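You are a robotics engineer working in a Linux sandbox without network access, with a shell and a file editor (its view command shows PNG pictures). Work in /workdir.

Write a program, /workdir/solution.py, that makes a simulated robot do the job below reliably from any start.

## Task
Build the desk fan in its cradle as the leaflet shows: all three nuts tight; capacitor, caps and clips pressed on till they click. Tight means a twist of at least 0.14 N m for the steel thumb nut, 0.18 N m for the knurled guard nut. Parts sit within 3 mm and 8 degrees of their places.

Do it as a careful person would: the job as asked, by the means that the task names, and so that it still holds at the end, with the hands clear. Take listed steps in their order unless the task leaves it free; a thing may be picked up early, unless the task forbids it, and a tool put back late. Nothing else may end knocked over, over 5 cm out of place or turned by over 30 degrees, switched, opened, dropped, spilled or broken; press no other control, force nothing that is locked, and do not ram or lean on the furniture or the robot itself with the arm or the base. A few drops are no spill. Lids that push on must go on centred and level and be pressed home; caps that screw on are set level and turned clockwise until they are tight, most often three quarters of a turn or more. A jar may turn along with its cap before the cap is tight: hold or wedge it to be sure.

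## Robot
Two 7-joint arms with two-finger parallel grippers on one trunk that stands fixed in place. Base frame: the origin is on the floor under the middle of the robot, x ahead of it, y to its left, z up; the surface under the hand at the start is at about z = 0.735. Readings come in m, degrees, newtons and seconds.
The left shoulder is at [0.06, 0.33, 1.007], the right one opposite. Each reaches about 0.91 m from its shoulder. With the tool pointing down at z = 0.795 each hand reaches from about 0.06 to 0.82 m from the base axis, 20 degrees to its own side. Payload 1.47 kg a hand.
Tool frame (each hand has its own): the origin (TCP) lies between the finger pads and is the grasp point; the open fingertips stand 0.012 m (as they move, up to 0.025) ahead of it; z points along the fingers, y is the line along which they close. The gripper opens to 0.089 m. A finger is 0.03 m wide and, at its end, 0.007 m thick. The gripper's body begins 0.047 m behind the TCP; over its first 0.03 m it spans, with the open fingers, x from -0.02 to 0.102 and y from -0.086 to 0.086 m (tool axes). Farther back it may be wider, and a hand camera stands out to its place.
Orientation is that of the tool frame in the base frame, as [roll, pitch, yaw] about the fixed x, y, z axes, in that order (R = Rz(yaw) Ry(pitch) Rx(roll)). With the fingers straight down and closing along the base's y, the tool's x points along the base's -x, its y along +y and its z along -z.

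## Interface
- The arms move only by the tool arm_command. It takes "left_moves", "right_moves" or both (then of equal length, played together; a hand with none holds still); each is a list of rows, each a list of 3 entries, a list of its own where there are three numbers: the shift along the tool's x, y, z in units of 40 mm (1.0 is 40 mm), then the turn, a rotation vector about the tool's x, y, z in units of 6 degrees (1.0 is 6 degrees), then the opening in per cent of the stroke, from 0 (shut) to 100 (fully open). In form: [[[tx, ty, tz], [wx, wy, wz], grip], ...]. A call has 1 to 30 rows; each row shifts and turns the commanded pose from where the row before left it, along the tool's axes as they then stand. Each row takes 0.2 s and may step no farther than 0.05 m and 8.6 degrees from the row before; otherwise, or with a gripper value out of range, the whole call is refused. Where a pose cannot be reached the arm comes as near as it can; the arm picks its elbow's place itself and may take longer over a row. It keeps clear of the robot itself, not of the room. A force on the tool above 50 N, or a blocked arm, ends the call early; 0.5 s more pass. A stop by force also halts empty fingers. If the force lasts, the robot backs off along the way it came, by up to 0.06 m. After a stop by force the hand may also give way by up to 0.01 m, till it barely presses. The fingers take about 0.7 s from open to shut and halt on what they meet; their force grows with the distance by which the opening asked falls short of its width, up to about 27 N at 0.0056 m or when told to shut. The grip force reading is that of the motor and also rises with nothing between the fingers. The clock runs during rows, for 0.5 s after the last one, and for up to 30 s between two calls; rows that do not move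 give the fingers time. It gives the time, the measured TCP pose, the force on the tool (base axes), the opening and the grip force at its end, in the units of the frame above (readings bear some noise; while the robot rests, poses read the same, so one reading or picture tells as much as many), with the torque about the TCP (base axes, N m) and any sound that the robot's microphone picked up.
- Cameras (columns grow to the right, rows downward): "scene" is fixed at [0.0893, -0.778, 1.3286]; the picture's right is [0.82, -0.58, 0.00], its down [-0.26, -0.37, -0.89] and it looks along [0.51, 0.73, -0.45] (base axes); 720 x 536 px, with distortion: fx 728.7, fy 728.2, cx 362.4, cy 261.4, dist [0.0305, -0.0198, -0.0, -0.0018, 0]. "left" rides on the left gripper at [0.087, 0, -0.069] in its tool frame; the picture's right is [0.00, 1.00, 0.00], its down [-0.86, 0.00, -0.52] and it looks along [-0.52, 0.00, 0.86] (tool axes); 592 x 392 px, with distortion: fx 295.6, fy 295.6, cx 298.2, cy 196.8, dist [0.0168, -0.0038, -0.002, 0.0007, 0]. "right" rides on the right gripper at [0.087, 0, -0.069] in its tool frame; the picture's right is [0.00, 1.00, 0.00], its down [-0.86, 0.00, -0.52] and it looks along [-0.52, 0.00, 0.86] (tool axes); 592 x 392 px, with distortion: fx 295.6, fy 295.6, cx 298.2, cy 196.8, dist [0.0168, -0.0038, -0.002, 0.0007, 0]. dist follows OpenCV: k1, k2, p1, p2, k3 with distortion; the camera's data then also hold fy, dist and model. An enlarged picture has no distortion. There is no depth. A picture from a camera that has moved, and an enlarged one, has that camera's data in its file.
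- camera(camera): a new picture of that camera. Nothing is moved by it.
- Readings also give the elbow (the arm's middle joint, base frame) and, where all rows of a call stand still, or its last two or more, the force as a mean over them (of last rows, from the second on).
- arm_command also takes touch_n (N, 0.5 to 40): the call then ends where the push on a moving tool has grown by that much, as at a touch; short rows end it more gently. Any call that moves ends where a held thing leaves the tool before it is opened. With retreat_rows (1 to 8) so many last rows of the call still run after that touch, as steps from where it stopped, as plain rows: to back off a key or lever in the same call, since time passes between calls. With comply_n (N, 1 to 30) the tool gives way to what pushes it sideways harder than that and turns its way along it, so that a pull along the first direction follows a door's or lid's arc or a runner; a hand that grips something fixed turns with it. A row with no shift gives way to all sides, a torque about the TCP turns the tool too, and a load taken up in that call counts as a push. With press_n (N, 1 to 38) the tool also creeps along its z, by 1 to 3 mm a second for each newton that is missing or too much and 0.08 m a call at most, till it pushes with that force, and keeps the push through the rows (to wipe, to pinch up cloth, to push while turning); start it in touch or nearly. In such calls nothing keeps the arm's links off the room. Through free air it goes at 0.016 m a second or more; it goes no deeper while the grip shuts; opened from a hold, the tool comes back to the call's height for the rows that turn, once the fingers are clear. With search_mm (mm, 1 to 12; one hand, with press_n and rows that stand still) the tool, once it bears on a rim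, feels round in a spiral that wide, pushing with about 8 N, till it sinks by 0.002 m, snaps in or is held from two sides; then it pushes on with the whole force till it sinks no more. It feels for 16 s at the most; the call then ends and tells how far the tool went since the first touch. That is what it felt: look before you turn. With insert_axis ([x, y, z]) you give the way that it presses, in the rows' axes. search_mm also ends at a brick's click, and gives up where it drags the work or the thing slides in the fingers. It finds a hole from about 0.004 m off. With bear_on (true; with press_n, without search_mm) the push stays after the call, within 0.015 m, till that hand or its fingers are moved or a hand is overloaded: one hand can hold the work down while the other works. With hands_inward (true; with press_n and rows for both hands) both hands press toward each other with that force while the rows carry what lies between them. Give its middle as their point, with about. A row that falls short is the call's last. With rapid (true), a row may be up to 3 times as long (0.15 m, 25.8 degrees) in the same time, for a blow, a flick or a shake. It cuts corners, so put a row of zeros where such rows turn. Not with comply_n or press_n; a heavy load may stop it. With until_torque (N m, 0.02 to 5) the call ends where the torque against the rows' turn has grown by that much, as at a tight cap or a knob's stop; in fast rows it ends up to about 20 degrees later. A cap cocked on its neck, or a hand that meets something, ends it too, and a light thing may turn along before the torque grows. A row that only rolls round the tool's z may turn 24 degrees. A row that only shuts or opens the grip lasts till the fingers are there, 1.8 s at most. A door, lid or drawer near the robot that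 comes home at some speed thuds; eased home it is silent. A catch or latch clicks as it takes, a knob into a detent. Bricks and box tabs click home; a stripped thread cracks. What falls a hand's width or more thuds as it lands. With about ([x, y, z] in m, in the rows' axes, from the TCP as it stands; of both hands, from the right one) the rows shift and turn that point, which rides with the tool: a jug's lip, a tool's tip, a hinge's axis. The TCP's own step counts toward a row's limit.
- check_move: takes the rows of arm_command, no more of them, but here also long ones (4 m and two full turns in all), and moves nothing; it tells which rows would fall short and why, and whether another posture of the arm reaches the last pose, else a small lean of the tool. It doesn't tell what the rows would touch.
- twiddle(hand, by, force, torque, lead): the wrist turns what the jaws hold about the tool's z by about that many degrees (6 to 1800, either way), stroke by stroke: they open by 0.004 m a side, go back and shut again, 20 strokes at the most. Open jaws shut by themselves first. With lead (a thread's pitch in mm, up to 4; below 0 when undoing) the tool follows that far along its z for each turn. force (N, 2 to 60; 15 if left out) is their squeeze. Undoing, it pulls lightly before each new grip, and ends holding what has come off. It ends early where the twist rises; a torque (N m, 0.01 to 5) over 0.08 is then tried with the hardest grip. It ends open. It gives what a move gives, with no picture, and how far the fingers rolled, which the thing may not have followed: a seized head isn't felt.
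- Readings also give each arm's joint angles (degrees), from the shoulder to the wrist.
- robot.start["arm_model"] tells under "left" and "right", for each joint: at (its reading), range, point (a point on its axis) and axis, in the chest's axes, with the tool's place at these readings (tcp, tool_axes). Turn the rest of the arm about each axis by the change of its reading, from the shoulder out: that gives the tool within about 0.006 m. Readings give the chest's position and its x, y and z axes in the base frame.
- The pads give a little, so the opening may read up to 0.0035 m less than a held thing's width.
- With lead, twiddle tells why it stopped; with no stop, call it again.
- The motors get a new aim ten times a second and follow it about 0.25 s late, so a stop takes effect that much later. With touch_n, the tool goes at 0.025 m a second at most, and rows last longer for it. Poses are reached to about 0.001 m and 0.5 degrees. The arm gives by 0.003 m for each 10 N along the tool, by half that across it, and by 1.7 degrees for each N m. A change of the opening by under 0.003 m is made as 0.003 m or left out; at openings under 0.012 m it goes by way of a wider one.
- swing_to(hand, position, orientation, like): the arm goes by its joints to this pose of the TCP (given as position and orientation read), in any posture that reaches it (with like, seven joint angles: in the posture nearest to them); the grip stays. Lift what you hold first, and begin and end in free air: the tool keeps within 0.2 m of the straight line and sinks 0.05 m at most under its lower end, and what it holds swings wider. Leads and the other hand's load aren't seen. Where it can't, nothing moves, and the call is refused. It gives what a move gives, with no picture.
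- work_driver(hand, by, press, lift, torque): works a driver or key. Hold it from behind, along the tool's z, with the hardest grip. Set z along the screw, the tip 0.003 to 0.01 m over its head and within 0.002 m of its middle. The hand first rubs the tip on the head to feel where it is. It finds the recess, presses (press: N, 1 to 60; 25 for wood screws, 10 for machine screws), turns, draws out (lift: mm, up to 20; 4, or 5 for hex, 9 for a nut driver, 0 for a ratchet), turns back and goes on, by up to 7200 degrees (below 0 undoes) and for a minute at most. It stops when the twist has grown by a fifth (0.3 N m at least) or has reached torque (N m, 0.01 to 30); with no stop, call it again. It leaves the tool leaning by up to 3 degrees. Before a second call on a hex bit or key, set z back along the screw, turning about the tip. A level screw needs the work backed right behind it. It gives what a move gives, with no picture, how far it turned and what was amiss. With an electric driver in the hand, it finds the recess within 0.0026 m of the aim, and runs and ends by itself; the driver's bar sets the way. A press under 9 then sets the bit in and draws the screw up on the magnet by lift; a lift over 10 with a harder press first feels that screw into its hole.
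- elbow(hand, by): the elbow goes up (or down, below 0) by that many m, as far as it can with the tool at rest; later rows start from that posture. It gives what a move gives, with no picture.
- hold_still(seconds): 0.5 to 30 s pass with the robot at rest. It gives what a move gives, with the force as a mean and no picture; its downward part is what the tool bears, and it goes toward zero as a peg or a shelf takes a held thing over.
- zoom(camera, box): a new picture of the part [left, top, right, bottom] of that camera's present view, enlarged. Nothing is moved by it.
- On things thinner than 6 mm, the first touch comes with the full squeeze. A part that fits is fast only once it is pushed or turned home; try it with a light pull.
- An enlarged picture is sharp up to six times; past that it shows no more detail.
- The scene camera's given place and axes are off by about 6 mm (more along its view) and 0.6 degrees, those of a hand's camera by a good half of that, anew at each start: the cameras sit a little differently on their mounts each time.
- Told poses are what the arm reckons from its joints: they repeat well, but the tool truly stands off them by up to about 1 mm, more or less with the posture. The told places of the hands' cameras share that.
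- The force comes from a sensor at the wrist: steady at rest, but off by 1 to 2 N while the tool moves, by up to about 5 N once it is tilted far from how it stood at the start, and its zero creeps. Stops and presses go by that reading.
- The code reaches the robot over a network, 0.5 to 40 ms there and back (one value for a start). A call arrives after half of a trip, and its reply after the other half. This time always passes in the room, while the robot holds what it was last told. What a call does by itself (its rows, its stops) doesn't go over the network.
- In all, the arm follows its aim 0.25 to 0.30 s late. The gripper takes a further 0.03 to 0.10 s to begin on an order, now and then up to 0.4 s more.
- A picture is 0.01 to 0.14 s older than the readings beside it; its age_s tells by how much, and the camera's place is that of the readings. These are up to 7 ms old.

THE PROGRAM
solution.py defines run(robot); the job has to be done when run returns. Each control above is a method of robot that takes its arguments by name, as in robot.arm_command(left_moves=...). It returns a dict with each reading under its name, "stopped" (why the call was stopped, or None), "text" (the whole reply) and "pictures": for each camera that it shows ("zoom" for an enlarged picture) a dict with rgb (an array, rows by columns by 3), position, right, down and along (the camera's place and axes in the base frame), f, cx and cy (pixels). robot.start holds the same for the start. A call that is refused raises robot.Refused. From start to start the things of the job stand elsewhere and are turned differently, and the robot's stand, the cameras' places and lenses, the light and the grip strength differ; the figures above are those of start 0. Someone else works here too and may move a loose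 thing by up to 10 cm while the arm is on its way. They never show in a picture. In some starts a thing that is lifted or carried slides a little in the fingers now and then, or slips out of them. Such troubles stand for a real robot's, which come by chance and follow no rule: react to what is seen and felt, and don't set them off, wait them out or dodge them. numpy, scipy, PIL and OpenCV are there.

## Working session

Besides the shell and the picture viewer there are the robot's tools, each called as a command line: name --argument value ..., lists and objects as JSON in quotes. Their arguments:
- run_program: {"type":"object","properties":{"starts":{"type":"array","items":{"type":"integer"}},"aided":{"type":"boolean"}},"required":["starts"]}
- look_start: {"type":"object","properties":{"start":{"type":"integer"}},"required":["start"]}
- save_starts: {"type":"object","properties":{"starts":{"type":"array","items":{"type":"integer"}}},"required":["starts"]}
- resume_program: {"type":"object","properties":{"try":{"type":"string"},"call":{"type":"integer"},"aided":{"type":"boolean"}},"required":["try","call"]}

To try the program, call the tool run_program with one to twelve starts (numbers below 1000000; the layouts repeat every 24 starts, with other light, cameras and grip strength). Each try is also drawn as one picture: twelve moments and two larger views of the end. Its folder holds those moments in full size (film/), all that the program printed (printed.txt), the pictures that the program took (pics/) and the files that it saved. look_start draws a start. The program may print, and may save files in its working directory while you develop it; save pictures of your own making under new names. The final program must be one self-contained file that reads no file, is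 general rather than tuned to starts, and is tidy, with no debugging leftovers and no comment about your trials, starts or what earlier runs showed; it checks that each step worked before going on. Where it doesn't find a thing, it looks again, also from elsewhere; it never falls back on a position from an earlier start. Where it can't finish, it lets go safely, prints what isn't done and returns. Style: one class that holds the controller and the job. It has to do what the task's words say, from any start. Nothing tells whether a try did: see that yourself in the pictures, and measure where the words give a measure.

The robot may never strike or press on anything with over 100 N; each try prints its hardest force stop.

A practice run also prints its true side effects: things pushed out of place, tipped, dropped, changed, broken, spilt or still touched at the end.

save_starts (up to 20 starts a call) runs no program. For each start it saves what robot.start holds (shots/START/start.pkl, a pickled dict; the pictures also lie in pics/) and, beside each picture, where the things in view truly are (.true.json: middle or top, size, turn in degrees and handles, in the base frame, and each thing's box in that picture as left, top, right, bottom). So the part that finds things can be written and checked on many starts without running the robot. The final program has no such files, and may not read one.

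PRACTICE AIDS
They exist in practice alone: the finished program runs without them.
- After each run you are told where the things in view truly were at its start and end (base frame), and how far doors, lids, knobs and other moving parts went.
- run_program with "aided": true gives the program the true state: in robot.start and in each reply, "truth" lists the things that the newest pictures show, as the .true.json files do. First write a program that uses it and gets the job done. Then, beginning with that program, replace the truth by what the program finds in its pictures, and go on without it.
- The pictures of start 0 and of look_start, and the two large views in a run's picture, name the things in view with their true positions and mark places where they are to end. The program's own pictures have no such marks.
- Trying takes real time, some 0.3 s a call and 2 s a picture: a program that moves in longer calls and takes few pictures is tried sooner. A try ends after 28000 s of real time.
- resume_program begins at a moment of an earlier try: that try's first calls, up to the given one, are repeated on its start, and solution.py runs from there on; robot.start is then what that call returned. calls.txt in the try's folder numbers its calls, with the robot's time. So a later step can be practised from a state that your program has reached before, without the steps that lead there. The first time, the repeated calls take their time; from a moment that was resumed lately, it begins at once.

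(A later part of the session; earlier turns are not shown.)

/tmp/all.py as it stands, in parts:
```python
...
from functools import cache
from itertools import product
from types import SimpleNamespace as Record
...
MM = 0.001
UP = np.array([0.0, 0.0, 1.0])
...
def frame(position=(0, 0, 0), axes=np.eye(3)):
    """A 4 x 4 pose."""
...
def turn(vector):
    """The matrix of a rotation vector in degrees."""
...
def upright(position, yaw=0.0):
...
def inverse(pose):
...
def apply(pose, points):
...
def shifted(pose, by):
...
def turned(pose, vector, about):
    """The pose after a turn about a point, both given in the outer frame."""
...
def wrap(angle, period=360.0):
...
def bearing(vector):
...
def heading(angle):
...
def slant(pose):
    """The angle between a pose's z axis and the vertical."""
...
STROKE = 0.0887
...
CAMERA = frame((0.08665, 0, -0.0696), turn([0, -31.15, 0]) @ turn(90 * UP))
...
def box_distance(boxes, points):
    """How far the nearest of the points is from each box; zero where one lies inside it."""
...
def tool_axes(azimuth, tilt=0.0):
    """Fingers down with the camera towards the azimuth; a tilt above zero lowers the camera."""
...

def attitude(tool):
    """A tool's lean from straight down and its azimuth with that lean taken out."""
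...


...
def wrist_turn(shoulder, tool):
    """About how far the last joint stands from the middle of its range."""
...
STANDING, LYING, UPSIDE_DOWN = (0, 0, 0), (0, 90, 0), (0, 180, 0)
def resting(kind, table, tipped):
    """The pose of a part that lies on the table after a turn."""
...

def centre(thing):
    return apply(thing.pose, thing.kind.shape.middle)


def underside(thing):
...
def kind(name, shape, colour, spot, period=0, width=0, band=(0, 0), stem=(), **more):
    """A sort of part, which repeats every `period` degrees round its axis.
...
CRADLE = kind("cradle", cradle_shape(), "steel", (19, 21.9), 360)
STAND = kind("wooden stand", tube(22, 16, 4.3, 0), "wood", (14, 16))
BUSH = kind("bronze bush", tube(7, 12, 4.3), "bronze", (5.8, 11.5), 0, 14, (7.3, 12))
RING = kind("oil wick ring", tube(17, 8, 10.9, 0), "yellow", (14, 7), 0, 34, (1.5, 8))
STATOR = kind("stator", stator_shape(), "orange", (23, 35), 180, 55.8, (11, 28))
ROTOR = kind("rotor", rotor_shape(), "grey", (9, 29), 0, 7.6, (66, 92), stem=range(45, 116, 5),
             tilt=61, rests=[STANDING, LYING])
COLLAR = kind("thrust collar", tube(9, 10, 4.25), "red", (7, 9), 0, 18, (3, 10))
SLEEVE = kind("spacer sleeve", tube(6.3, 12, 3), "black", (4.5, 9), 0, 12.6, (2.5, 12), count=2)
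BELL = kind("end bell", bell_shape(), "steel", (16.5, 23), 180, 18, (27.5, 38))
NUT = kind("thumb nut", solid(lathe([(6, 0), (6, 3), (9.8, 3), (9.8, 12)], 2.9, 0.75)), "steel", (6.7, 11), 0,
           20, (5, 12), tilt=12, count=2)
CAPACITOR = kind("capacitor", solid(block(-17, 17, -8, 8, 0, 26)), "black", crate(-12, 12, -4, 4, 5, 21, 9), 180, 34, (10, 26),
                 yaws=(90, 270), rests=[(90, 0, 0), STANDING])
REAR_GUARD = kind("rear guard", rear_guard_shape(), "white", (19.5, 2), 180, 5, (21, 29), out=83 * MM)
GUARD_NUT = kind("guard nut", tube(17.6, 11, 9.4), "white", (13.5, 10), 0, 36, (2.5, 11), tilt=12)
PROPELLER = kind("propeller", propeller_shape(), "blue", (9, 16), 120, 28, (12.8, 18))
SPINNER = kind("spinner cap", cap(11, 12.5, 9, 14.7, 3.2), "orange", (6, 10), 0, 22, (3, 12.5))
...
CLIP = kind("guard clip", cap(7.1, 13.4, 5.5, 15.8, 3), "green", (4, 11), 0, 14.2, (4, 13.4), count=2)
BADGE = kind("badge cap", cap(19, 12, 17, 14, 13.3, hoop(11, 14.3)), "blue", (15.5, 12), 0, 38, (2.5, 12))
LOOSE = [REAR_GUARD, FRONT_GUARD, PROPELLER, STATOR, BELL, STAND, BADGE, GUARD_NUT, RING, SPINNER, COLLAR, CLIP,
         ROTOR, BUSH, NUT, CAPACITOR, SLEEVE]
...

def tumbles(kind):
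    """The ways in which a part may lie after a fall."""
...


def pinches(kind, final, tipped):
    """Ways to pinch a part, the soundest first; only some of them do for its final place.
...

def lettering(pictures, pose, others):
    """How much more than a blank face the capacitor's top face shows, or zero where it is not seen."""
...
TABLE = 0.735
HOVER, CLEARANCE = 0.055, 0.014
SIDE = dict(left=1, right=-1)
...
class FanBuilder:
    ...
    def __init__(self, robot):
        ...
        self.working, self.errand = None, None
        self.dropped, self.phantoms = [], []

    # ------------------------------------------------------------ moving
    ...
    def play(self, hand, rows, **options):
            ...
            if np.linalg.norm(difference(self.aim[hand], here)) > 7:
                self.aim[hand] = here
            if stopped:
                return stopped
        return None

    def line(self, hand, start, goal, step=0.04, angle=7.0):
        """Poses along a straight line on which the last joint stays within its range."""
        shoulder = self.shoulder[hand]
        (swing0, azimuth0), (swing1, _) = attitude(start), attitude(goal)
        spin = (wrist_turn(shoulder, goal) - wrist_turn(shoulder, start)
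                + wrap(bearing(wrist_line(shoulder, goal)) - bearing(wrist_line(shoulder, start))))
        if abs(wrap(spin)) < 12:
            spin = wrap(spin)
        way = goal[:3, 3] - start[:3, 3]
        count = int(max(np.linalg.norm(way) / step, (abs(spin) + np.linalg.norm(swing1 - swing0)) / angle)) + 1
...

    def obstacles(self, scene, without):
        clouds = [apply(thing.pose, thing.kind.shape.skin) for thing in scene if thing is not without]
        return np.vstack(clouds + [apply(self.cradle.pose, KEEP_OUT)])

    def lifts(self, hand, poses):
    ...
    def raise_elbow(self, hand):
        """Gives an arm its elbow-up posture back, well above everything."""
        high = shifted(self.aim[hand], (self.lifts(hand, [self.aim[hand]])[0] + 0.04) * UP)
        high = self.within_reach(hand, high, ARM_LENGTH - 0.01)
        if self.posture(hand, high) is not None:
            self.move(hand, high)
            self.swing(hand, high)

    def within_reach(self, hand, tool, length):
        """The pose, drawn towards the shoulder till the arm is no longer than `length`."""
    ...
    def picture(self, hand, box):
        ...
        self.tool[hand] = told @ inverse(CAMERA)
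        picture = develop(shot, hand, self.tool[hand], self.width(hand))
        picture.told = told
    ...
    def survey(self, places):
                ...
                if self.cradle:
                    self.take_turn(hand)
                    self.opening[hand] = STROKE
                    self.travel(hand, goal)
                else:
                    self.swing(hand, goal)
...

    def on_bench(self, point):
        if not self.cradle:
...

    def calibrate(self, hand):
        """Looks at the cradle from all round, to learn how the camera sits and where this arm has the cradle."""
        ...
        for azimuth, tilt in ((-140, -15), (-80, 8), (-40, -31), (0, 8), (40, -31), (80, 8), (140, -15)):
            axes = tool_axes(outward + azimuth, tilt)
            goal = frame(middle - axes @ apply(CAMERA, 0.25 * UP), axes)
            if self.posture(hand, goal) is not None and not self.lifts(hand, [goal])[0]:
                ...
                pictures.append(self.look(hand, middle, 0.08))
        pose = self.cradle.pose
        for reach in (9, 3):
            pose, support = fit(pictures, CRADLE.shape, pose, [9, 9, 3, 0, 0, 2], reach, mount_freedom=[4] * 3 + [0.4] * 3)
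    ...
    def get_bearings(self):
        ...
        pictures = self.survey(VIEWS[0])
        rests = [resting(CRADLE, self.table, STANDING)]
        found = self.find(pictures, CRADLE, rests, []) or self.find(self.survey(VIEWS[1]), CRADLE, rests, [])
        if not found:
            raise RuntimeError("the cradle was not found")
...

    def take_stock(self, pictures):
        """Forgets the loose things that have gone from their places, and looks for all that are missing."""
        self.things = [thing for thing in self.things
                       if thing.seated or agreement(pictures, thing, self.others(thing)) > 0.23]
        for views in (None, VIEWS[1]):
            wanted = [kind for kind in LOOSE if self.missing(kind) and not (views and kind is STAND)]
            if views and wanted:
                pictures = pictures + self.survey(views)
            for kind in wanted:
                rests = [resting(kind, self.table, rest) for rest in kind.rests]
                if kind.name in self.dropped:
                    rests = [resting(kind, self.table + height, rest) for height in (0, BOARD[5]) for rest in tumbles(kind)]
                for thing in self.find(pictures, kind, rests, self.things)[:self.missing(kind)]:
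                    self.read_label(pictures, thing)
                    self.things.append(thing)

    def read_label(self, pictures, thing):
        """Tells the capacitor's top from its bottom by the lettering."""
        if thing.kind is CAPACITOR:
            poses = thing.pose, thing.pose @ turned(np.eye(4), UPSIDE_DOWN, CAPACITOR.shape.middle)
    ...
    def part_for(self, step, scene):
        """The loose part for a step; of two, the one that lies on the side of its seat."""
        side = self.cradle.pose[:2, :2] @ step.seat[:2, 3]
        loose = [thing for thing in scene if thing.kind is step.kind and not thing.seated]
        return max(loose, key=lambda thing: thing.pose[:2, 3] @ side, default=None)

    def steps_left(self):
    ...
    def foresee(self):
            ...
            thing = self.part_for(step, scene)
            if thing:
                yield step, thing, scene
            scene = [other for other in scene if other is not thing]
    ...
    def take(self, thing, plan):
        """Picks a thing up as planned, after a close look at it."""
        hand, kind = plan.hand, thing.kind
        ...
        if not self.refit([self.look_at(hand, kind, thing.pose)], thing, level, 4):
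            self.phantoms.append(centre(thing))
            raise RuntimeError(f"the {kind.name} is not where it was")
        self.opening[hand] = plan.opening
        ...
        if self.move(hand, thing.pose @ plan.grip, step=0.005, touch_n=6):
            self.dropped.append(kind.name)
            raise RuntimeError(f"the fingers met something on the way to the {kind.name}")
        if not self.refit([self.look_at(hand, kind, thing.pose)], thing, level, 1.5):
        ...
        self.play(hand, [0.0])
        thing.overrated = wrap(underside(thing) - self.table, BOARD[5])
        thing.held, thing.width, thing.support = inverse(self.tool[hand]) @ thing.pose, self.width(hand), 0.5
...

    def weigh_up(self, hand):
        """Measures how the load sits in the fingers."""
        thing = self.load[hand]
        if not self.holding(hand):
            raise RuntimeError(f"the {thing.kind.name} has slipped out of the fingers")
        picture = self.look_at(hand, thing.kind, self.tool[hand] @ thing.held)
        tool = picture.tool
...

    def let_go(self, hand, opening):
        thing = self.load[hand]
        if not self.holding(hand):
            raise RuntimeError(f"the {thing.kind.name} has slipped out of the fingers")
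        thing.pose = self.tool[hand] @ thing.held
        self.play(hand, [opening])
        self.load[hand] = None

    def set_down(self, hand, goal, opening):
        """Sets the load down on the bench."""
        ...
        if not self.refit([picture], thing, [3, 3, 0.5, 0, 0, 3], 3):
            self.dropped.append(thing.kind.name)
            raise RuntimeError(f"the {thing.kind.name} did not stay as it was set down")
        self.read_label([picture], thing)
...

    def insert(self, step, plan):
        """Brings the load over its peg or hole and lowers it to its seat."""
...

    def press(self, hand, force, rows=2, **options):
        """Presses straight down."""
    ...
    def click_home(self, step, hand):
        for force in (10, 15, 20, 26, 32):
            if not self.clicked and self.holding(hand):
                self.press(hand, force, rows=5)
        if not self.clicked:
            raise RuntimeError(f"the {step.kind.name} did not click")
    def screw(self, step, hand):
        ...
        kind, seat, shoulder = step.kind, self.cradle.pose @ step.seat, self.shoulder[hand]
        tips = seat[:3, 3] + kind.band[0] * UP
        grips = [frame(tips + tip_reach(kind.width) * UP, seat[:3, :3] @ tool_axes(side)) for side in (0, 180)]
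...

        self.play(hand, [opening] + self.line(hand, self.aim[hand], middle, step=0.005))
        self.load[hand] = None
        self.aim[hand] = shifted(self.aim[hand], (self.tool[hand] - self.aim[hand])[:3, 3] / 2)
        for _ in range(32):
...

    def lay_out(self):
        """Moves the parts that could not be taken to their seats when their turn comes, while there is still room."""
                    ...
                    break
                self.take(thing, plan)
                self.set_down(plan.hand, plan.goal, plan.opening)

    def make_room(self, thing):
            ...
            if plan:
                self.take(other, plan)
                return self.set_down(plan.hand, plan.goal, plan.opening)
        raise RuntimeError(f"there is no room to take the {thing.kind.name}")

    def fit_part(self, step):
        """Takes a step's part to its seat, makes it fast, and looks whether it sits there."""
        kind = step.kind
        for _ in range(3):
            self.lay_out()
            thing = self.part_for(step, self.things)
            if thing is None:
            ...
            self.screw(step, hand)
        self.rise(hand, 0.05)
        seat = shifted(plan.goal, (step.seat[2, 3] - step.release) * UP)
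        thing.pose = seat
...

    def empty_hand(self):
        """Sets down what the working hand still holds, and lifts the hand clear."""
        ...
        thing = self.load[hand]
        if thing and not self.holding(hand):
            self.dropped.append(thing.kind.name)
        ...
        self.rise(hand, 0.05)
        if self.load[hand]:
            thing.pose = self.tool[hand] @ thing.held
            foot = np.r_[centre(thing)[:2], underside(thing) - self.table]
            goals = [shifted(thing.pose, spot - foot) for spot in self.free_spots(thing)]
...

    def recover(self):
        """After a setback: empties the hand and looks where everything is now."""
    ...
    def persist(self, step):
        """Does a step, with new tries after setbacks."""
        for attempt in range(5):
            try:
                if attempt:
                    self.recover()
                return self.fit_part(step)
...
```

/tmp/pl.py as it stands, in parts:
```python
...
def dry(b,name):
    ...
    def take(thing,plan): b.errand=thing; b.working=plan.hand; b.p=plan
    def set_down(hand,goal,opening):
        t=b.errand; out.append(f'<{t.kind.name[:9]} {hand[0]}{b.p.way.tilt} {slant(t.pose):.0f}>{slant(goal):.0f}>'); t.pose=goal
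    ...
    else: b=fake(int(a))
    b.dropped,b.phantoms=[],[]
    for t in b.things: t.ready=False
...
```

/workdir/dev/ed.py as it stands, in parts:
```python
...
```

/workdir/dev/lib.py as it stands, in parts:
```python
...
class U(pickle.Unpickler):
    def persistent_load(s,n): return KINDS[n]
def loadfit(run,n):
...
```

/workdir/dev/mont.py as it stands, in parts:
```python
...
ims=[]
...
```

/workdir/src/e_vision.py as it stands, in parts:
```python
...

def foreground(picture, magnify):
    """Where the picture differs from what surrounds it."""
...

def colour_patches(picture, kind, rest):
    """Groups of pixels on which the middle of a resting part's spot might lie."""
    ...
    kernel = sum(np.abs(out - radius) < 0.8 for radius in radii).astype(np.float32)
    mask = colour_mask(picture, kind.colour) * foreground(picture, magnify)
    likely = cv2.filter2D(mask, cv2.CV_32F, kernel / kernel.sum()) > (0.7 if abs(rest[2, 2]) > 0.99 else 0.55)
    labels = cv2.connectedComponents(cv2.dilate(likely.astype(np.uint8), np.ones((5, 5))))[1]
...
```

View /tmp/m.png

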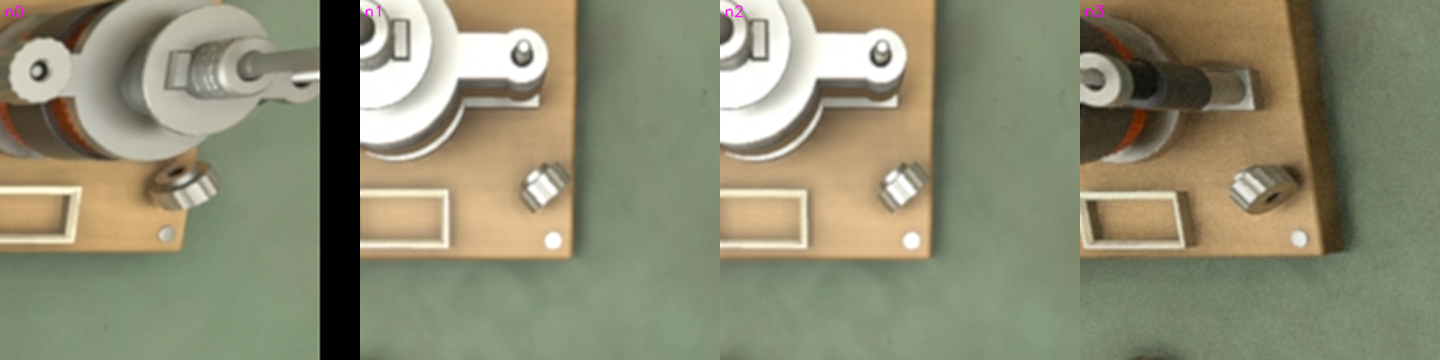

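```bash
cd /workdir && cat > /tmp/e.py <<'E'
exec(open('/workdir/dev/ed.py').read())
cut('d','def tumbles(kind):','def pinches','''def among(kind, *kinds):
    return any(kind is other for other in kinds)


def reversible(kind):
    """Whether a part looks the same upside down."""
    return among(kind, BUSH, RING, STATOR, COLLAR, SLEEVE, CAPACITOR, GUARD_NUT)


def tumbles(kind):
    """The ways in which a part may rest on the bench after a fall."""
    if among(kind, NUT, SPINNER, CLIP, BADGE):
        return [STANDING, LYING, UPSIDE_DOWN]
    if among(kind, BUSH, COLLAR, SLEEVE, GUARD_NUT):
        return [STANDING, LYING]
    return kind.rests + [LYING] * (kind is CAPACITOR)


def attitudes(kind):
    """Turns that cover the ways in which a part may lie on other things."""
    pace = 30 if kind.shape.radius < 0.025 else 15
    most = 45 if kind.shape.radius > 0.065 else 90 if reversible(kind) or kind is ROTOR else 180
    return [turn(tilt * heading(side)) @ turn(yaw * UP) for tilt in range(0, most + 1, pace)
            for side in np.linspace(0, 360, int(1 + 359 * np.sin(np.radians(tilt)) / pace), endpoint=False)
            for yaw in range(0, kind.period or 1, 30)]


''')
sub('e','''def lettering(''','''def colour_votes(pictures, kind, points, others):
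    """How much of a part's colour shows round each of the points, in the pictures that see it."""
    total, count = np.zeros(len(points)), np.full(len(points), 0.7)
    for picture in pictures:
        magnify = scale(picture, unproject(picture, picture.size / 2, points[0, 2]))
        side = int(1.5 * magnify * np.linalg.norm(np.ptp(kind.spot, axis=0)) / MM / 2 ** 0.5) | 1
        share = cv2.blur(np.float32(colour_mask(picture, kind.colour) * foreground(picture, magnify)), (side, side))
        seen = in_view(picture, points, others)
        columns, rows = np.round(project(picture, points[seen])).astype(int).T
        total[seen] += share[rows, columns]
        count += seen
    return total / count


def glance(pictures, shape, pose, spread):
    """Roughly how well a shape's edges are borne out within `spread` mm."""
    weights = [np.zeros(10)]
    for picture in pictures:
        points, pixels, normals = outline(picture, shape, pose, clip=False, thin=1 + len(shape.points) // 150)
        weights.append(nearest_edges(picture, pixels, normals, spread * scale(picture, points[0]))[1])
    return np.concatenate(weights).mean()


def lettering(''')
E
python3 /tmp/e.py; cat > /tmp/h.py <<'E'
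def places(self, pictures, kind, most=6):
    tree = cKDTree(self.obstacles(self.things, None)[:-len(KEEP_OUT)])
    reach = min(kind.shape.radius, 0.04)
    pace = max(3*MM, reach/5)
    ground = np.array([(x, y, 0) for x in np.arange(-0.52, 0.39, pace) for y in np.arange(-0.3, 0.39, pace)])
    ground = apply(self.cradle.pose, ground)
    ground = ground[self.on_bench_v(ground)]
    ground = ground[np.any([in_view(p, ground) for p in pictures], axis=0)]
    flat = cKDTree(tree.data[:, :2]).query(ground[:, :2], distance_upper_bound=reach)[0] < reach
    points = np.vstack([(ground if h < reach else ground[flat]) + h * UP for h in np.arange(5 * MM, 0.19, pace)])
    gap = tree.query(points, distance_upper_bound=reach+pace)[0]
    points = points[(gap > 4 * MM) & ((gap < reach+pace) | (points[:, 2] < self.table + reach))]
    rough = colour_votes(pictures, kind, points, [])
    points = points[rough > 0.12]
    votes = colour_votes(pictures, kind, points, self.things)
    out = []
    while len(out) < most and votes.max(initial=0) > 0.1:
        out.append((points[votes.argmax()], votes.max()))
        votes[np.linalg.norm(points - out[-1][0], axis=1) < 1.2 * reach] = 0
    return out
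def on_bench_v(self, point):
    x, y, _ = apply(inverse(self.cradle.pose), point).T / MM
    ok = (x > -520) & (x < 390) & (y > np.where(abs(x) < 220, -200, -300)) & (y < 390)
    for x0, x1, y0, y1, _, _ in NEIGHBOURS: ok &= ~((x0 < x) & (x < x1) & (y0 < y) & (y < y1))
    return ok
FanBuilder.on_bench_v=on_bench_v
E
cat > /tmp/r6.py <<'E'
exec(open('/workdir/dev/lib.py').read()); exec(open('/tmp/h.py').read())
run='021_start4'; b=ck(run+'/',0); K=NUT
for n in (3,4):
    T,P=loadsurvey(run,n); b.things=[t for t in T if t.kind is not K or t.seated]
    t0=time.time(); F=places(b,P,K,10); print(f'{time.time()-t0:.0f}s',[((p*1000).round().tolist(),round(v,2)) for p,v in F])
    for p,v in F[:5]:
        Q=[q for q in P if in_view(q,p[None],b.things)[0]]; t0=time.time()
        S=[frame(p-R@K.shape.middle,R) for R in attitudes(K)]
        S.sort(key=lambda s:-glance(Q,K.shape,s,1.5)); t1=time.time()
        r=[fit(Q,K.shape,s,[4,4,4,20,20,20],3,b.things) for s in S[:5]]
        print(len(Q),len(S),f'{t1-t0:.1f} {time.time()-t1:.1f}s',[(round(float(u),2),round(slant(s))) for s,u in r])
E
OMP_NUM_THREADS=1 python3 /tmp/r6.py
```

```text
4s [([701.0, -228.0, 779.0], np.float64(0.88)), ([692.0, -222.0, 788.0], np.float64(0.86)), ([683.0, -228.0, 770.0], np.float64(0.84)), ([721.0, 319.0, 743.0], np.float64(0.81)), ([586.0, 66.0, 818.0], np.float64(0.81)), ([583.0, 66.0, 833.0], np.float64(0.81)), ([721.0, 289.0, 743.0], np.float64(0.81)), ([689.0, -237.0, 779.0], np.float64(0.81)), ([698.0, -213.0, 776.0], np.float64(0.81)), ([688.0, 300.0, 746.0], np.float64(0.8))]
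5 48 0.2 1.2s [(0.1, 22), (0.11, 57), (0.06, 58), (0.1, 22), (0.11, 27)]
5 48 0.1 1.2s [(0.11, 80), (0.16, 79), (0.2, 103), (0.2, 103), (0.16, 85)]
5 48 0.2 1.1s [(0.22, 98), (0.32, 73), (0.22, 103), (0.21, 86), (0.26, 79)]
5 48 0.1 1.1s [(0.16, 100), (0.17, 49), (0.2, 80), (0.25, 92), (0.15, 74)]
3 48 0.1 0.7s [(0.16, 85), (0.13, 100), (0.17, 110), (0.15, 88), (0.13, 99)]
4s [([692.0, -228.0, 779.0], np.float64(0.87)), ([701.0, -219.0, 785.0], np.float64(0.84)), ([721.0, 319.0, 743.0], np.float64(0.81)), ([586.0, 66.0, 818.0], np.float64(0.81)), ([688.0, 312.0, 746.0], np.float64(0.81)), ([686.0, -219.0, 770.0], np.float64(0.81)), ([583.0, 66.0, 833.0], np.float64(0.81)), ([721.0, 289.0, 746.0], np.float64(0.81)), ([688.0, 294.0, 746.0], np.float64(0.8)), ([571.0, 48.0, 818.0], np.float64(0.8))]
5 48 0.2 1.3s [(0.08, 60), (0.13, 67), (0.09, 116), (0.13, 53), (0.13, 113)]
4 48 0.1 1.0s [(0.24, 81), (0.19, 103), (0.12, 30), (0.25, 80), (0.15, 121)]
5 48 0.2 1.2s [(0.18, 88), (0.18, 52), (0.19, 76), (0.24, 91), (0.16, 74)]
3 48 0.1 0.7s [(0.17, 87), (0.13, 100), (0.17, 116), (0.16, 88), (0.16, 96)]
5 48 0.2 1.3s [(0.16, 89), (0.29, 81), (0.28, 81), (0.18, 94), (0.18, 94)]
```

```bash
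cd /workdir && cat > /tmp/e.py <<'E'
exec(open('/workdir/dev/ed.py').read())
cut('e','def foreground(','def colour_patches','''def foreground(picture, window):
    """Where the picture differs from what surrounds it in a window of so many pixels."""
    half = int(window / 8)
    if half not in picture.masks:
        small = cv2.resize(picture.tone, None, fx=0.25, fy=0.25, interpolation=cv2.INTER_AREA).astype(np.uint8)
        ground = cv2.resize(cv2.medianBlur(small, 2 * half + 1), picture.size.tolist())
        picture.masks[half] = np.linalg.norm(picture.tone - ground, axis=2) > 14
    return picture.masks[half]


''')
sub('e','''    mask = colour_mask(picture, kind.colour) * foreground(picture, magnify)
    likely''','''    mask = colour_mask(picture, kind.colour) * foreground(picture, 96 * magnify)
    likely''')
cut('e','def colour_votes(','def glance','''def colour_votes(pictures, kind, points, known):
    """How much of a part's colour shows round each of the points; what shows on known things counts for less."""
    skins = np.vstack([apply(thing.pose, thing.kind.shape.skin) for thing in known])
    skins = skins[skins[:, 2] > skins[:, 2].min() + BOARD[5] + 2 * MM * (skins[:, 2] < 9)]
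    total, count = np.zeros(len(points)), np.full(len(points), 0.7)
    for picture in pictures:
        magnify = scale(picture, unproject(picture, picture.size / 2, skins[:, 2].min()))
        across = magnify * min(kind.shape.radius, 0.03) / MM
        cover = np.zeros(picture.size[::-1], np.float32)
        cover[pixel_index(picture, skins[in_view(picture, skins)])] = 0.65
        weight = 1 - cv2.dilate(cover, np.ones((int(5 * magnify) | 1,) * 2))
        share = colour_mask(picture, kind.colour) * foreground(picture, 5 * across) * weight
        share = cv2.blur(share, (int(1.2 * across) | 1,) * 2)
        seen = in_view(picture, points)
        total[seen] += share[pixel_index(picture, points[seen])]
        count += seen
    return total / count


def pixel_index(picture, points):
    return tuple(np.round(project(picture, points)).astype(int).T[::-1])


''')
E
python3 /tmp/e.py; python3 - <<'E'
s=open('/tmp/h.py').read()
s=s.replace('''    rough = colour_votes(pictures, kind, points, [])
    points = points[rough > 0.12]
''','')
open('/tmp/h.py','w').write(s)
E
sed -i 's/round(v,2)/round(float(v),2)/' /tmp/r6.py; OMP_NUM_THREADS=1 python3 /tmp/r6.py
```

```text
3s [([691.0, 312.0, 743.0], 0.88), ([691.0, 285.0, 743.0], 0.88), ([721.0, 286.0, 743.0], 0.87), ([421.0, -201.0, 755.0], 0.87), ([721.0, 322.0, 743.0], 0.87), ([721.0, 301.0, 743.0], 0.84), ([700.0, 324.0, 743.0], 0.83), ([706.0, 283.0, 743.0], 0.83), ([418.0, -201.0, 740.0], 0.82), ([608.0, -228.0, 743.0], 0.81)]
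5 48 0.1 1.1s [(0.28, 93), (0.26, 70), (0.27, 70), (0.25, 100), (0.25, 76)]
5 48 0.2 1.1s [(0.29, 90), (0.26, 90), (0.21, 82), (0.22, 101), (0.21, 80)]
5 48 0.2 1.1s [(0.26, 91), (0.25, 88), (0.27, 90), (0.19, 77), (0.23, 92)]
5 48 0.2 0.9s [(0.18, 14), (0.16, 55), (0.22, 29), (0.21, 13), (0.14, 65)]
5 48 0.2 1.1s [(0.18, 112), (0.23, 83), (0.25, 38), (0.32, 96), (0.22, 90)]
3s [([691.0, 303.0, 746.0], 0.88), ([691.0, 318.0, 743.0], 0.88), ([721.0, 286.0, 743.0], 0.88), ([691.0, 285.0, 743.0], 0.88), ([721.0, 319.0, 743.0], 0.87), ([421.0, -201.0, 755.0], 0.87), ([721.0, 301.0, 743.0], 0.86), ([706.0, 325.0, 743.0], 0.83), ([418.0, -201.0, 740.0], 0.83), ([706.0, 283.0, 743.0], 0.83)]
5 48 0.2 1.1s [(0.26, 95), (0.29, 70), (0.25, 99), (0.22, 82), (0.28, 90)]
5 48 0.2 1.3s [(0.28, 81), (0.23, 107), (0.23, 69), (0.26, 75), (0.22, 70)]
5 48 0.1 1.0s [(0.25, 91), (0.25, 89), (0.27, 91), (0.25, 91), (0.26, 90)]
5 48 0.1 1.0s [(0.29, 90), (0.2, 75), (0.26, 90), (0.25, 89), (0.23, 107)]
5 48 0.1 1.0s [(0.18, 88), (0.18, 52), (0.19, 76), (0.24, 91), (0.16, 74)]
```

```bash
cd /workdir && cat > /tmp/e.py <<'E'
exec(open('/workdir/dev/ed.py').read())
sub('e','''    skins = np.vstack([apply(thing.pose, thing.kind.shape.skin) for thing in known])
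    skins = skins[skins[:, 2] > skins[:, 2].min() + BOARD[5] + 2 * MM * (skins[:, 2] < 9)]
''','''    skins = np.vstack([apply(thing.pose, skin[skin[:, 2] > BOARD[5] + MM] if thing.kind is CRADLE else skin)
                       for thing in known for skin in [thing.kind.shape.skin]])
''')
E
python3 /tmp/e.py; OMP_NUM_THREADS=1 python3 /tmp/r6.py
```

```text
3s [([658.0, -27.0, 746.0], 0.79), ([809.0, -359.0, 743.0], 0.73), ([443.0, -363.0, 740.0], 0.71), ([710.0, -380.0, 740.0], 0.67), ([728.0, -374.0, 740.0], 0.57), ([649.0, -27.0, 758.0], 0.41), ([812.0, -452.0, 740.0], 0.41), ([721.0, 289.0, 743.0], 0.38), ([721.0, 322.0, 743.0], 0.37), ([740.0, -380.0, 746.0], 0.37)]
8 48 0.2 1.7s [(0.48, 8), (0.49, 176), (0.47, 22), (0.38, 34), (0.3, 153)]
3 48 0.1 0.6s [(0.12, 85), (0.11, 91), (0.19, 80), (0.11, 68), (0.12, 61)]
4 48 0.1 0.9s [(0.22, 73), (0.16, 80), (0.16, 80), (0.22, 72), (0.11, 91)]
4 48 0.1 0.9s [(0.23, 105), (0.2, 77), (0.24, 104), (0.17, 97), (0.15, 129)]
2 48 0.1 0.5s [(0.11, 94), (0.1, 61), (0.08, 108), (0.07, 157), (0.08, 154)]
2s [([809.0, -362.0, 740.0], 0.71), ([443.0, -363.0, 740.0], 0.68), ([550.0, -15.0, 764.0], 0.64), ([713.0, -377.0, 740.0], 0.61), ([728.0, -374.0, 740.0], 0.5), ([698.0, -381.0, 746.0], 0.44), ([812.0, -452.0, 740.0], 0.42), ([721.0, 316.0, 746.0], 0.39), ([708.0, 388.0, 776.0], 0.39), ([553.0, -15.0, 740.0], 0.38)]
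3 48 0.1 0.8s [(0.13, 81), (0.19, 80), (0.12, 94), (0.1, 90), (0.19, 80)]
4 48 0.1 0.9s [(0.22, 72), (0.17, 81), (0.17, 81), (0.23, 72), (0.12, 96)]
4 48 0.1 1.0s [(0.32, 152), (0.29, 178), (0.29, 149), (0.27, 160), (0.29, 161)]
4 48 0.1 0.9s [(0.16, 47), (0.17, 133), (0.15, 124), (0.1, 153), (0.14, 49)]
2 48 0.1 0.5s [(0.1, 95), (0.11, 31), (0.12, 92), (0.09, 121), (0.08, 126)]
```

```bash
cd /workdir && cat > /tmp/e.py <<'E'
exec(open('/workdir/dev/ed.py').read())
# ---- control: one place that notices a lost load
sub('f','''                self.aim[hand] = here
            if stopped:
                return stopped
        return None
''','''                self.aim[hand] = here
            self.mind_load(hand)
            if stopped:
                return stopped
        return None

    def mind_load(self, hand):
        load = self.load[hand]
        if load:
            load.pose = self.tool[hand] @ load.held
            if self.width(hand) < load.width / 2 or "left the tool" in str(self.reading["stopped"]):
                self.load[hand] = None
                raise RuntimeError(f"the {load.kind.name} has slipped out of the fingers")
''')
sub('f','        self.dropped, self.phantoms = [], []\n','')
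sub('f','''        high = shifted(self.aim[hand], (self.lifts(hand, [self.aim[hand]])[0] + 0.04) * UP)
''','''        high = shifted(self.aim[hand], (self.lifts(hand, [self.aim[hand]])[0] + 0.04) * UP)
''')
sub('f','''            self.move(hand, high)
            self.swing(hand, high)
''','''            self.move(hand, high)
            self.swing(hand, high)
            self.mind_load(hand)
''')
# ---- looking
cut('g','    def on_bench(','    def calibrate','''    def circle_round(self, middle, radius):
        """Pictures, from several sides, of all that lies within a radius of a point."""
        def viewpoints(hand):
            outward = bearing(middle - self.shoulder[hand])
            for azimuth in (-150, -75, 0, 75, 150):
                tools = (facing(middle, outward + azimuth, *view) for view in product((8, -10, -31), (0.25, 0.32)))
                yield from islice((tool for tool in tools if self.can_hover(hand, tool)), 1)

        tours = {hand: list(viewpoints(hand)) for hand in HANDS if SIDE[hand] * middle[1] > -0.08}
        hand = max(tours, key=lambda hand: (len(tours[hand]), hand == self.working))
        tools = tours[hand][::1 if wrist_turn(self.shoulder[hand], self.aim[hand]) < 0 else -1]
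        return [self.look(self.go_looking(hand, tool), middle, radius) for tool in tools]

    def can_hover(self, hand, tool):
        return self.posture(hand, tool) is not None and not self.lifts(hand, [tool])[0]

    def go_looking(self, hand, tool):
        self.take_turn(hand)
        self.opening[hand] = STROKE
        self.travel(hand, tool)
        return hand

    def on_bench(self, points):
        if not self.cradle:
            return 0.35 < points[0] < 0.85 and abs(points[1]) < 0.3
        x, y, _ = apply(inverse(self.cradle.pose), points).T / MM
        taken = np.any([(x0 < x) & (x < x1) & (y0 < y) & (y < y1) for x0, x1, y0, y1, _, _ in NEIGHBOURS], axis=0)
        return (x > -520) & (x < 390) & (y > np.where(abs(x) < 220, -200, -300)) & (y < 390) & ~taken

    def find(self, pictures, kind):
        """The things of a kind that rest on the bench apart from the known ones, the likeliest first."""
        tree, sightings = cKDTree(self.cloud(self.things)), []

        def free(picture, point):
            sight = point + np.outer(np.linspace(-0.1, 0.4, 70), picture.pose[:3, 3] - point)
            return self.on_bench(point) and tree.query(sight, distance_upper_bound=5 * MM)[0].min() > 5 * MM

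        for picture, rest in product(pictures, kind.rests):
            for pose in search(picture, kind, resting(kind, self.table, rest), lambda point: free(picture, point)):
                pose, score, seen = likeness(picture, kind, pose, self.things)
                if score * seen > 0.25 and free(picture, apply(pose, kind.spot).mean(0)):
                    sightings.append(loose(kind, pose, score * seen))
        sightings = sorted(sightings, key=lambda thing: -thing.score)[:14]
        for thing in sightings:
            thing.score = agreement(pictures, thing, self.things)
        return distinct(sightings)

    def likely_places(self, pictures, kind, most):
        """Where on the bench, or on anything on it, the pictures show a part's colour."""
        tree, reach = cKDTree(self.cloud(self.things)), min(kind.shape.radius, 0.04)
        pace = max(3 * MM, reach / 5)
        ground = apply(self.cradle.pose, list(product(np.arange(-0.52, 0.39, pace), np.arange(-0.3, 0.39, pace), [0])))
        ground = ground[self.on_bench(ground) & np.any([in_view(picture, ground) for picture in pictures], axis=0)]
        beside = cKDTree(tree.data[:, :2]).query(ground[:, :2], distance_upper_bound=reach)[0] < reach
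        points = np.vstack([ground[beside | (height < reach)] + height * UP for height in np.arange(5 * MM, 0.19, pace)])
        gaps = tree.query(points, distance_upper_bound=reach + pace)[0]
        points = points[(gaps > 4 * MM) & (np.minimum(gaps, points[:, 2] - self.table) < reach + pace)]
        votes, places = colour_votes(pictures, kind, points, self.things), []
        while len(places) < most and votes.max(initial=0) > 0.08:
            places.append(points[votes.argmax()])
            votes[np.linalg.norm(points - places[-1], axis=1) < 1.2 * reach] = 0
        return places

    def hunt(self, pictures, kind, places):
        """Fits a part, fallen any way up, to each of the places and to its peg; the likeliest come first."""
        middle, trials = kind.shape.middle, []
        for place in places:
            over_board = box_distance(BOARD[None], apply(inverse(self.cradle.pose), [place]) * (1, 1, 0))[0] == 0
            rests = [upright((0, 0, 0), yaw) @ resting(kind, self.table + BOARD[5] * over_board, rest)
                     for rest in tumbles(kind) for yaw in range(0, 360 if 90 in rest else kind.period or 1, 15)]
            rests = [shifted(rest, (place - apply(rest, middle)) * (1, 1, 0)) for rest in rests]
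            trials.append((rests, [4, 4, 0.5, 0, 0, 15], 0.04))
            trials.append(([frame(place - axes @ middle, axes) for axes in attitudes(kind)], [4, 4, 4, 20, 20, 20], 0))
        step = self.steps_left()[0]
        if step.kind is kind:
            ends = [turned(np.eye(4), rest, middle) for rest in tumbles(kind) if 90 not in rest]
            heights = np.arange(0, step.entry - step.seat[2, 3] + 3 * MM, 3 * MM)
            trials.append(([shifted(self.cradle.pose @ step.seat, height * UP) @ upright((0, 0, 0), yaw) @ end
                            for height in heights for end in ends
                            for yaw in (range(0, 120, 8) if kind is PROPELLER else [0])], [1, 1, 3, 4, 4, 4], 0.04))
        found = []
        for seeds, freedom, bonus in trials:
            others = self.others(Record(pose=seeds[0]))
            views = [picture for picture in pictures if in_view(picture, apply(seeds[0], [middle]))[0]]
            for seed in sorted(seeds, key=lambda seed: -glance(views, kind.shape, seed, 1.5))[:4 * bool(views)]:
                pose, support = fit(views, kind.shape, seed, freedom, max(3, kind.shape.radius / 0.012), others)
                found.append(loose(kind, pose, support + bonus))
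        return distinct(found)

    def retrieve(self, kind, pictures, hints=()):
        """Looks for a part that has fallen or been moved: in the pictures at hand first, then all over the bench."""
        tried = [np.zeros(3)]
        for views in (None, *VIEWS):
            pictures = self.survey(views) if views else pictures
            guesses = self.find(pictures, kind) + self.hunt(pictures, kind, [*self.likely_places(pictures, kind, 6), *hints])
            for guess in distinct(guesses)[:3]:
                if guess.score > 0.22 and np.linalg.norm(tried - centre(guess), axis=1).min() > 0.008:
                    tried.append(centre(guess))
                    close = self.circle_round(centre(guess), max(kind.shape.radius + 0.012, 0.03))
                    for thing in self.hunt(close, kind, [centre(guess), *self.likely_places(close, kind, 1)])[:1]:
                        if thing.score > 0.33:
                            self.read_label(close, thing)
                            return self.things.append(thing)
        return None

''')
cut('g','            axes = tool_axes(outward + azimuth, tilt)\n            goal = frame(middle','        pose = self.cradle.pose\n','''            tool = facing(middle, outward + azimuth, tilt, 0.25)
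            if self.can_hover(hand, tool):
                pictures.append(self.look(self.go_looking(hand, tool), middle, 0.08))
''')
sub('g','''                    self.take_turn(hand)
                    self.opening[hand] = STROKE
                    self.travel(hand, goal)
''','''                    self.go_looking(hand, goal)
''')
sub('g','''        rests = [resting(CRADLE, self.table, STANDING)]
        found = self.find(pictures, CRADLE, rests, []) or self.find(self.survey(VIEWS[1]), CRADLE, rests, [])
''','''        found = self.find(pictures, CRADLE) or self.find(self.survey(VIEWS[1]), CRADLE)
''')
cut('g','    def take_stock(','    def read_label','''    def take_stock(self, pictures):
        """Forgets the loose things that have gone from their places, and looks for all that are missing."""
        self.forget_moved(pictures)
        for views in (None, VIEWS[1]):
            wanted = [kind for kind in LOOSE if self.missing(kind) and not (views and kind is STAND)]
            if views and wanted:
                pictures = pictures + self.survey(views)
            for kind in wanted:
                for thing in self.find(pictures, kind)[:self.missing(kind)]:
                    self.read_label(pictures, thing)
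                    self.things.append(thing)

    def forget_moved(self, pictures):
        """Forgets the loose things that the pictures should show but do not, and returns them."""
        gone = [thing for thing in self.things if not thing.seated and agreement(pictures, thing, self.others(thing)) < 0.2]
        self.things = [thing for thing in self.things if not among(thing, *gone)]
        return gone

''')
sub('f','''    def obstacles(self, scene, without):
        clouds = [apply(thing.pose, thing.kind.shape.skin) for thing in scene if thing is not without]
        return np.vstack(clouds + [apply(self.cradle.pose, KEEP_OUT)])
''','''    def cloud(self, scene):
        return np.vstack([np.zeros((1, 3))] + [apply(thing.pose, thing.kind.shape.skin) for thing in scene])

    def obstacles(self, scene, without):
        return np.vstack([self.cloud(thing for thing in scene if thing is not without), apply(self.cradle.pose, KEEP_OUT)])
''')
sub('a','from itertools import product','from itertools import islice, product')
sub('c','def attitude(tool):','''def facing(point, azimuth, tilt, distance):
    """The tool pose from which the hand's camera looks at a point."""
    axes = tool_axes(azimuth, tilt)
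    return frame(point - axes @ apply(CAMERA, distance * UP), axes)


def attitude(tool):''')
sub('d','def centre(thing):','''def loose(kind, pose, score):
    """A part that has been seen; it is `ready` once a way from there to its seat is known."""
    return Record(kind=kind, pose=pose, score=score, seated=False, ready=False)


def distinct(sightings):
    """The best of the sightings at each place, the best first."""
    found = []
    for thing in sorted(sightings, key=lambda thing: -thing.score):
        if all(np.linalg.norm(centre(other) - centre(thing)) > 1.3 * thing.kind.shape.radius for other in found):
            found.append(thing)
    return found


def centre(thing):''')
sub('d','''def among(kind, *kinds):
    return any(kind is other for other in kinds)''','''def among(thing, *things):
    return any(thing is other for other in things)''')
sub('d','(3, 10))','(1.5, 10))')
sub('d','(2.5, 12), count=2)','(2, 12), count=2)')
sub('d','20, (5, 12), tilt=12','20, (2, 12), tilt=12')
sub('d','36, (2.5, 11), tilt=12','36, (2, 11), tilt=12')
sub('h','''        return max(loose, key=lambda thing: thing.pose[:2, 3] @ side, default=None)
''','''        return max(spare, key=lambda thing: (self.depth(step, thing) < 1, thing.pose[:2, 3] @ side), default=None)

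    def depth(self, step, thing):
        """How far a thing that is squarely on a step's peg has still to go down; infinite where it is not on it."""
        off = inverse(self.cradle.pose @ step.seat) @ thing.pose
        turned_by = abs(wrap(bearing(off[:3, 0]), 180)) * (thing.kind.period == 180)
        square = np.linalg.norm(off[:2, 3]) < 2.5 * MM and slant(off) < 6 and turned_by < 6
        return off[2, 3] if square and off[2, 3] < step.entry - step.seat[2, 3] else np.inf
''')
sub('h','loose = [thing for thing in scene if thing.kind is step.kind','spare = [thing for thing in scene if thing.kind is step.kind')
sub('h','of two, the one that lies on the side of its seat','of two, the one that is on its peg or else lies on that side')
# ---- the job
sub('i','            self.phantoms.append(centre(thing))\n','')
sub('i','''            self.dropped.append(kind.name)
            raise RuntimeError(f"the fingers met''','''            raise RuntimeError(f"the fingers met''')
sub('i','"""Picks a thing up as planned, after a close look at it."""','"""Grips a thing as planned, after a close look at it."""')
cut('i','        thing.overrated = wrap','    def weigh_up','''        gap = underside(thing) - self.table
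        thing.overrated = gap if gap < 3.5 * MM else 0
        thing.held, thing.width, thing.support = inverse(self.tool[hand]) @ thing.pose, self.width(hand), 0.5
        if not -4.5 * MM < thing.width - kind.width < 2 * MM:
            self.play(hand, [plan.opening])
            raise RuntimeError(f"the fingers did not close on the {kind.name}")
        self.load[hand] = thing

    def lift(self, hand):
        self.rise(hand, 0.02, step=0.007)
        self.weigh_up(hand)

''')
sub('i','''        if not self.holding(hand):
            raise RuntimeError(f"the {thing.kind.name} has slipped out of the fingers")
        picture =''','''        picture =''')
cut('i','    def let_go(','    def set_down','''    def let_go(self, hand, opening):
        self.load[hand] = None
        self.play(hand, [opening])

''')
sub('i','''            self.dropped.append(thing.kind.name)
            raise RuntimeError(f"the {thing.kind.name} did not stay''','''            raise RuntimeError(f"the {thing.kind.name} did not stay''')
cut('i','    def insert(','    def press(','''    def lower(self, step, plan):
        """Brings the load over its peg or hole and lowers it till it bears."""
        hand, drift = plan.hand, np.eye(4)

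        def at(height):
            level = self.table + height + self.load[hand].overrated
            place = np.r_[apply(drift, np.r_[plan.goal[:2, 3], level])[:2], level]
            return self.tool_for(hand, frame(place, turn(bearing(drift[:3, 0]) * UP) @ plan.goal[:3, :3]))

        self.travel(hand, at(step.entry + CLEARANCE))
        self.weigh_up(hand)
        drift = self.sight(hand, step)
        self.move(hand, at(step.entry + 0.011))
        if not self.move(hand, at(step.entry + 4 * MM), step=2 * MM, touch_n=5):
            self.aim[hand] = self.tool[hand]
            heights = np.linspace(step.entry + 4 * MM, step.release - 3 * MM, int((step.entry - step.release) / 0.004) + 4)
            self.play(hand, [at(height) for height in heights[1:]], touch_n=6)

    def insert(self, step, plan):
        """Takes the load to its seat, feeling for the way in where it catches."""
        hand, self.clicked = plan.hand, False
        on_peg = self.depth(step, self.load[hand]) < np.inf
        if not on_peg:
            self.lift(hand)
        for attempt in range(3 + on_peg):
            if attempt or not on_peg:
                self.lower(step, plan)
            if self.height(hand) > step.release + 2.5 * MM:
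                self.press(hand, 8, search_mm=3)
            if self.height(hand) < step.release + 2.5 * MM:
                return
            self.rise(hand, step.entry + CLEARANCE - self.height(hand), step=0.008)
        raise RuntimeError(f"the {step.kind.name} would not go home")

''')
sub('i','if not self.clicked and self.holding(hand):','if not self.clicked:')
sub('i','tips = seat[:3, 3] + kind.band[0] * UP','tips = seat[:3, 3] + (5 if kind is NUT else 2.5) * MM * UP')
sub('i','''        self.play(hand, [opening] + self.line(hand, self.aim[hand], middle, step=0.005))
        self.load[hand] = None
''','''        self.load[hand] = None
        self.play(hand, [opening] + self.line(hand, self.aim[hand], middle, step=0.005))
''')
sub('i','''                self.take(thing, plan)
                self.set_down(plan.hand, plan.goal, plan.opening)
''','''                self.relay(thing, plan)
''')
sub('i','''                self.take(other, plan)
                return self.set_down(plan.hand, plan.goal, plan.opening)
''','''                return self.relay(other, plan)
''')
sub('i','    def lay_out(self):','''    def relay(self, thing, plan):
        self.take(thing, plan)
        self.lift(plan.hand)
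        self.set_down(plan.hand, plan.goal, plan.opening)

    def lay_out(self):''')
sub('i','''        kind = step.kind
        for _ in range(3):
            self.lay_out()
''','''        kind, thing = step.kind, self.part_for(step, self.things)
        if thing and not step.finish and self.depth(step, thing) < SEATED:
            return self.book(step, thing)
        for _ in range(3):
            self.lay_out()
''')
cut('i','        seat = shifted(plan.goal, (step.seat','    def empty_hand','''        thing.pose = shifted(plan.goal, (step.seat[2, 3] - step.release) * UP)
        shown = self.refit([self.look_at(hand, kind, thing.pose)], thing, [0.6, 0.6, 3, 2, 2, 2], 3, pivot=thing.pose[:3, 3])
        if not shown or self.depth(step, thing) > SEATED:
            raise RuntimeError(f"the {kind.name} is not seen on its seat")
        self.book(step, thing)

    def book(self, step, thing):
        """Counts a part as fitted."""
        thing.pose = upright((self.cradle.pose @ step.seat)[:3, 3], bearing(thing.pose[:3, 0]))
        thing.seated, self.errand = True, None

''')
cut('i','        if thing and not self.holding(hand):','        self.rise(hand, 0.05)\n        if self.load','''        if not thing and self.opening[hand] == 0 and self.width(hand) > 2 * MM:
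            self.play(hand, [self.width(hand) + 6 * MM])
''')
sub('i','''        if self.load[hand]:
            thing.pose = self.tool[hand] @ thing.held
''','''        if thing:
''')
cut('i','    def recover(','    def persist','''    def recover(self, step):
        """After a setback: empties the hand, and finds the part that was being handled and any that it has moved."""
        self.empty_hand()
        lost = self.errand
        if lost:
            self.things = [thing for thing in self.things if thing is not lost]
            pictures = self.circle_round(np.r_[centre(lost)[:2], (self.table + centre(lost)[2]) / 2], 0.13)
            self.errand = None
            for thing in [lost] + self.forget_moved(pictures):
                self.retrieve(thing.kind, pictures)
        elif not self.part_for(step, self.things):
            self.retrieve(step.kind, [])

''')
sub('i','''        for attempt in range(5):
            try:
                if attempt:
                    self.recover()''','''        for attempt in range(12):
            try:
                if attempt:
                    self.recover(step)''')
sub('f','HOVER, CLEARANCE = 0.055, 0.014','HOVER, CLEARANCE, SEATED = 0.055, 0.014, 0.0033')
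sub('g','''        for views in (None, *VIEWS):
            pictures = self.survey(views) if views else pictures
            guesses''','''        for views in (None, *VIEWS)[not pictures:]:
            pictures = self.survey(views) if views else pictures
            guesses''')
sub('e','''    weights = [np.zeros(10)]
    for picture in pictures:
        points''','''    weights = [np.zeros(10)]
    for picture in pictures:
        points''')
E
python3 /tmp/e.py; grep -n "dropped\|phantom\|holding" src/*.py; sed -i 's/b.dropped,b.phantoms=\[\],\[\]/b.lift=lambda h:None/' dev/pl.py; cat > /tmp/r7.py <<'E'
exec(open('/workdir/dev/lib.py').read())
b=ck('021_start4/',5); c=[t for t in b.things if t.kind is CAPACITOR][0]; print(centre(c),slant(c.pose),c.ready)
E
OMP_NUM_THREADS=1 python3 /tmp/r7.py; grep -n "capacitor" runs/021_start4/log.txt | cut -c1-170 | grep -v take_stock | head -20
```

```text
[0.44 0.18 0.75] 179.99999914622634 False
48:  plan_relay 2s capacitor (array([440., 180.]), 0)
49: take capacitor [491.8 211.5 742.6] ('left', 13.4, -48, -4, -4.0, 'open', 44, 'az', 2, 0)
54:  fit5 take capacitor sup 0.61 col 1.00 d [-2.2  0.5  0.1] [ 0.  -0.   0.5] at [168.2 112.1   8.2] slant 90.00
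57:  fit6 take capacitor sup 0.49 col 1.00 d [-0.7  0.1  0.9] [-0.   0.   0.1] at [168.3 112.8   9.1] slant 90.00
60:  fit7 weigh_up capacitor sup 0.44 col 1.00 d [0.3 0.1 0.4] [-0.1 -0.   0.2] at [167.  112.7  29.4] slant 90.02
62:  fit8 weigh_up capacitor sup 0.41 col 1.00 d [0.4 0.1 0.6] [ 0.   1.6 -0. ] at [136.6 147.4  20.3] slant 1.50
66:  fit9 set_down capacitor sup 0.53 col 1.00 d [-1.1  1.1 -0. ] [-0.  -0.   3.8] at [137.7 149.5  -0. ] slant 0.00
67:  plan_relay 0s capacitor None
132:  plan_relay 0s capacitor None
155:  plan_relay 0s capacitor None
180:  plan_relay 0s capacitor None
204:  plan_relay 0s capacitor None
226:  plan_relay 0s capacitor None
252:  plan_relay 0s capacitor None
280:  plan_relay 0s capacitor None
305:  plan_relay 0s capacitor None
369:  plan_relay 0s capacitor None
408:  plan_relay 0s capacitor None
443:  plan_relay 0s capacitor None
585:PRINT Stopped: the thumb nut could not be fitted. Not fitted: thumb nut, capacitor, rear guard, guard nut, propeller, spinner cap, front guard, guard clip, guard clip
```

```bash
cd /workdir && cat > /tmp/r8.py <<'E'
exec(open('/workdir/dev/lib.py').read())
for n in (5,7,8,9):
    d=loadfit('021_start4',n); cv2.imwrite(f'/tmp/c{n}.png',d.pic.rgb[:,:,::-1].astype('u1'))
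    print(n,[round(float(lettering([d.pic],T,d.others)),1) for T in (d.out,d.out@turned(np.eye(4),UPSIDE_DOWN,CAPACITOR.shape.middle))])
T,P=loadsurvey('021_start4',1); c=[t for t in T if t.kind is CAPACITOR][0]
print([[round(float(lettering([p],X,[])),1) for p in P] for X in (c.pose,c.pose@turned(np.eye(4),UPSIDE_DOWN,CAPACITOR.shape.middle))])
print([t for t in truth(4) if 'capa' in t['name']])
E
OMP_NUM_THREADS=1 python3 /tmp/r8.py; python3 dev/mont.py 4 420 /tmp/c5.png /tmp/c7.png /tmp/c8.png /tmp/c9.png
```

```text
5 [-5.0, 0.0]
7 [-5.3, 0.0]
8 [-4.2, 0.0]
9 [-1.0, 0.0]
[[0.0, 0.0, 0.0, 0.0, 0.0, 0.0, 0.0, 0.0, 0.0, 0.0, 0.0, 0.0, 0.0, 0.0, 0.0, 0.0], [-0.5, -0.5, 0.0, 0.0, 0.0, 0.0, 0.0, 0.0, 0.0, 0.0, 0.0, 0.0, 0.0, 0.0, 0.0, 0.0]]
[{'name': 'motor capacitor', 'centre': [0.493, 0.212, 0.743], 'size': [0.034, 0.016, 0.026], 'yaw': -87.0, 'tilt': 90, 'foot_top_z': [0.735, 0.751], 'box': [268, 131, 295, 154]}]
```

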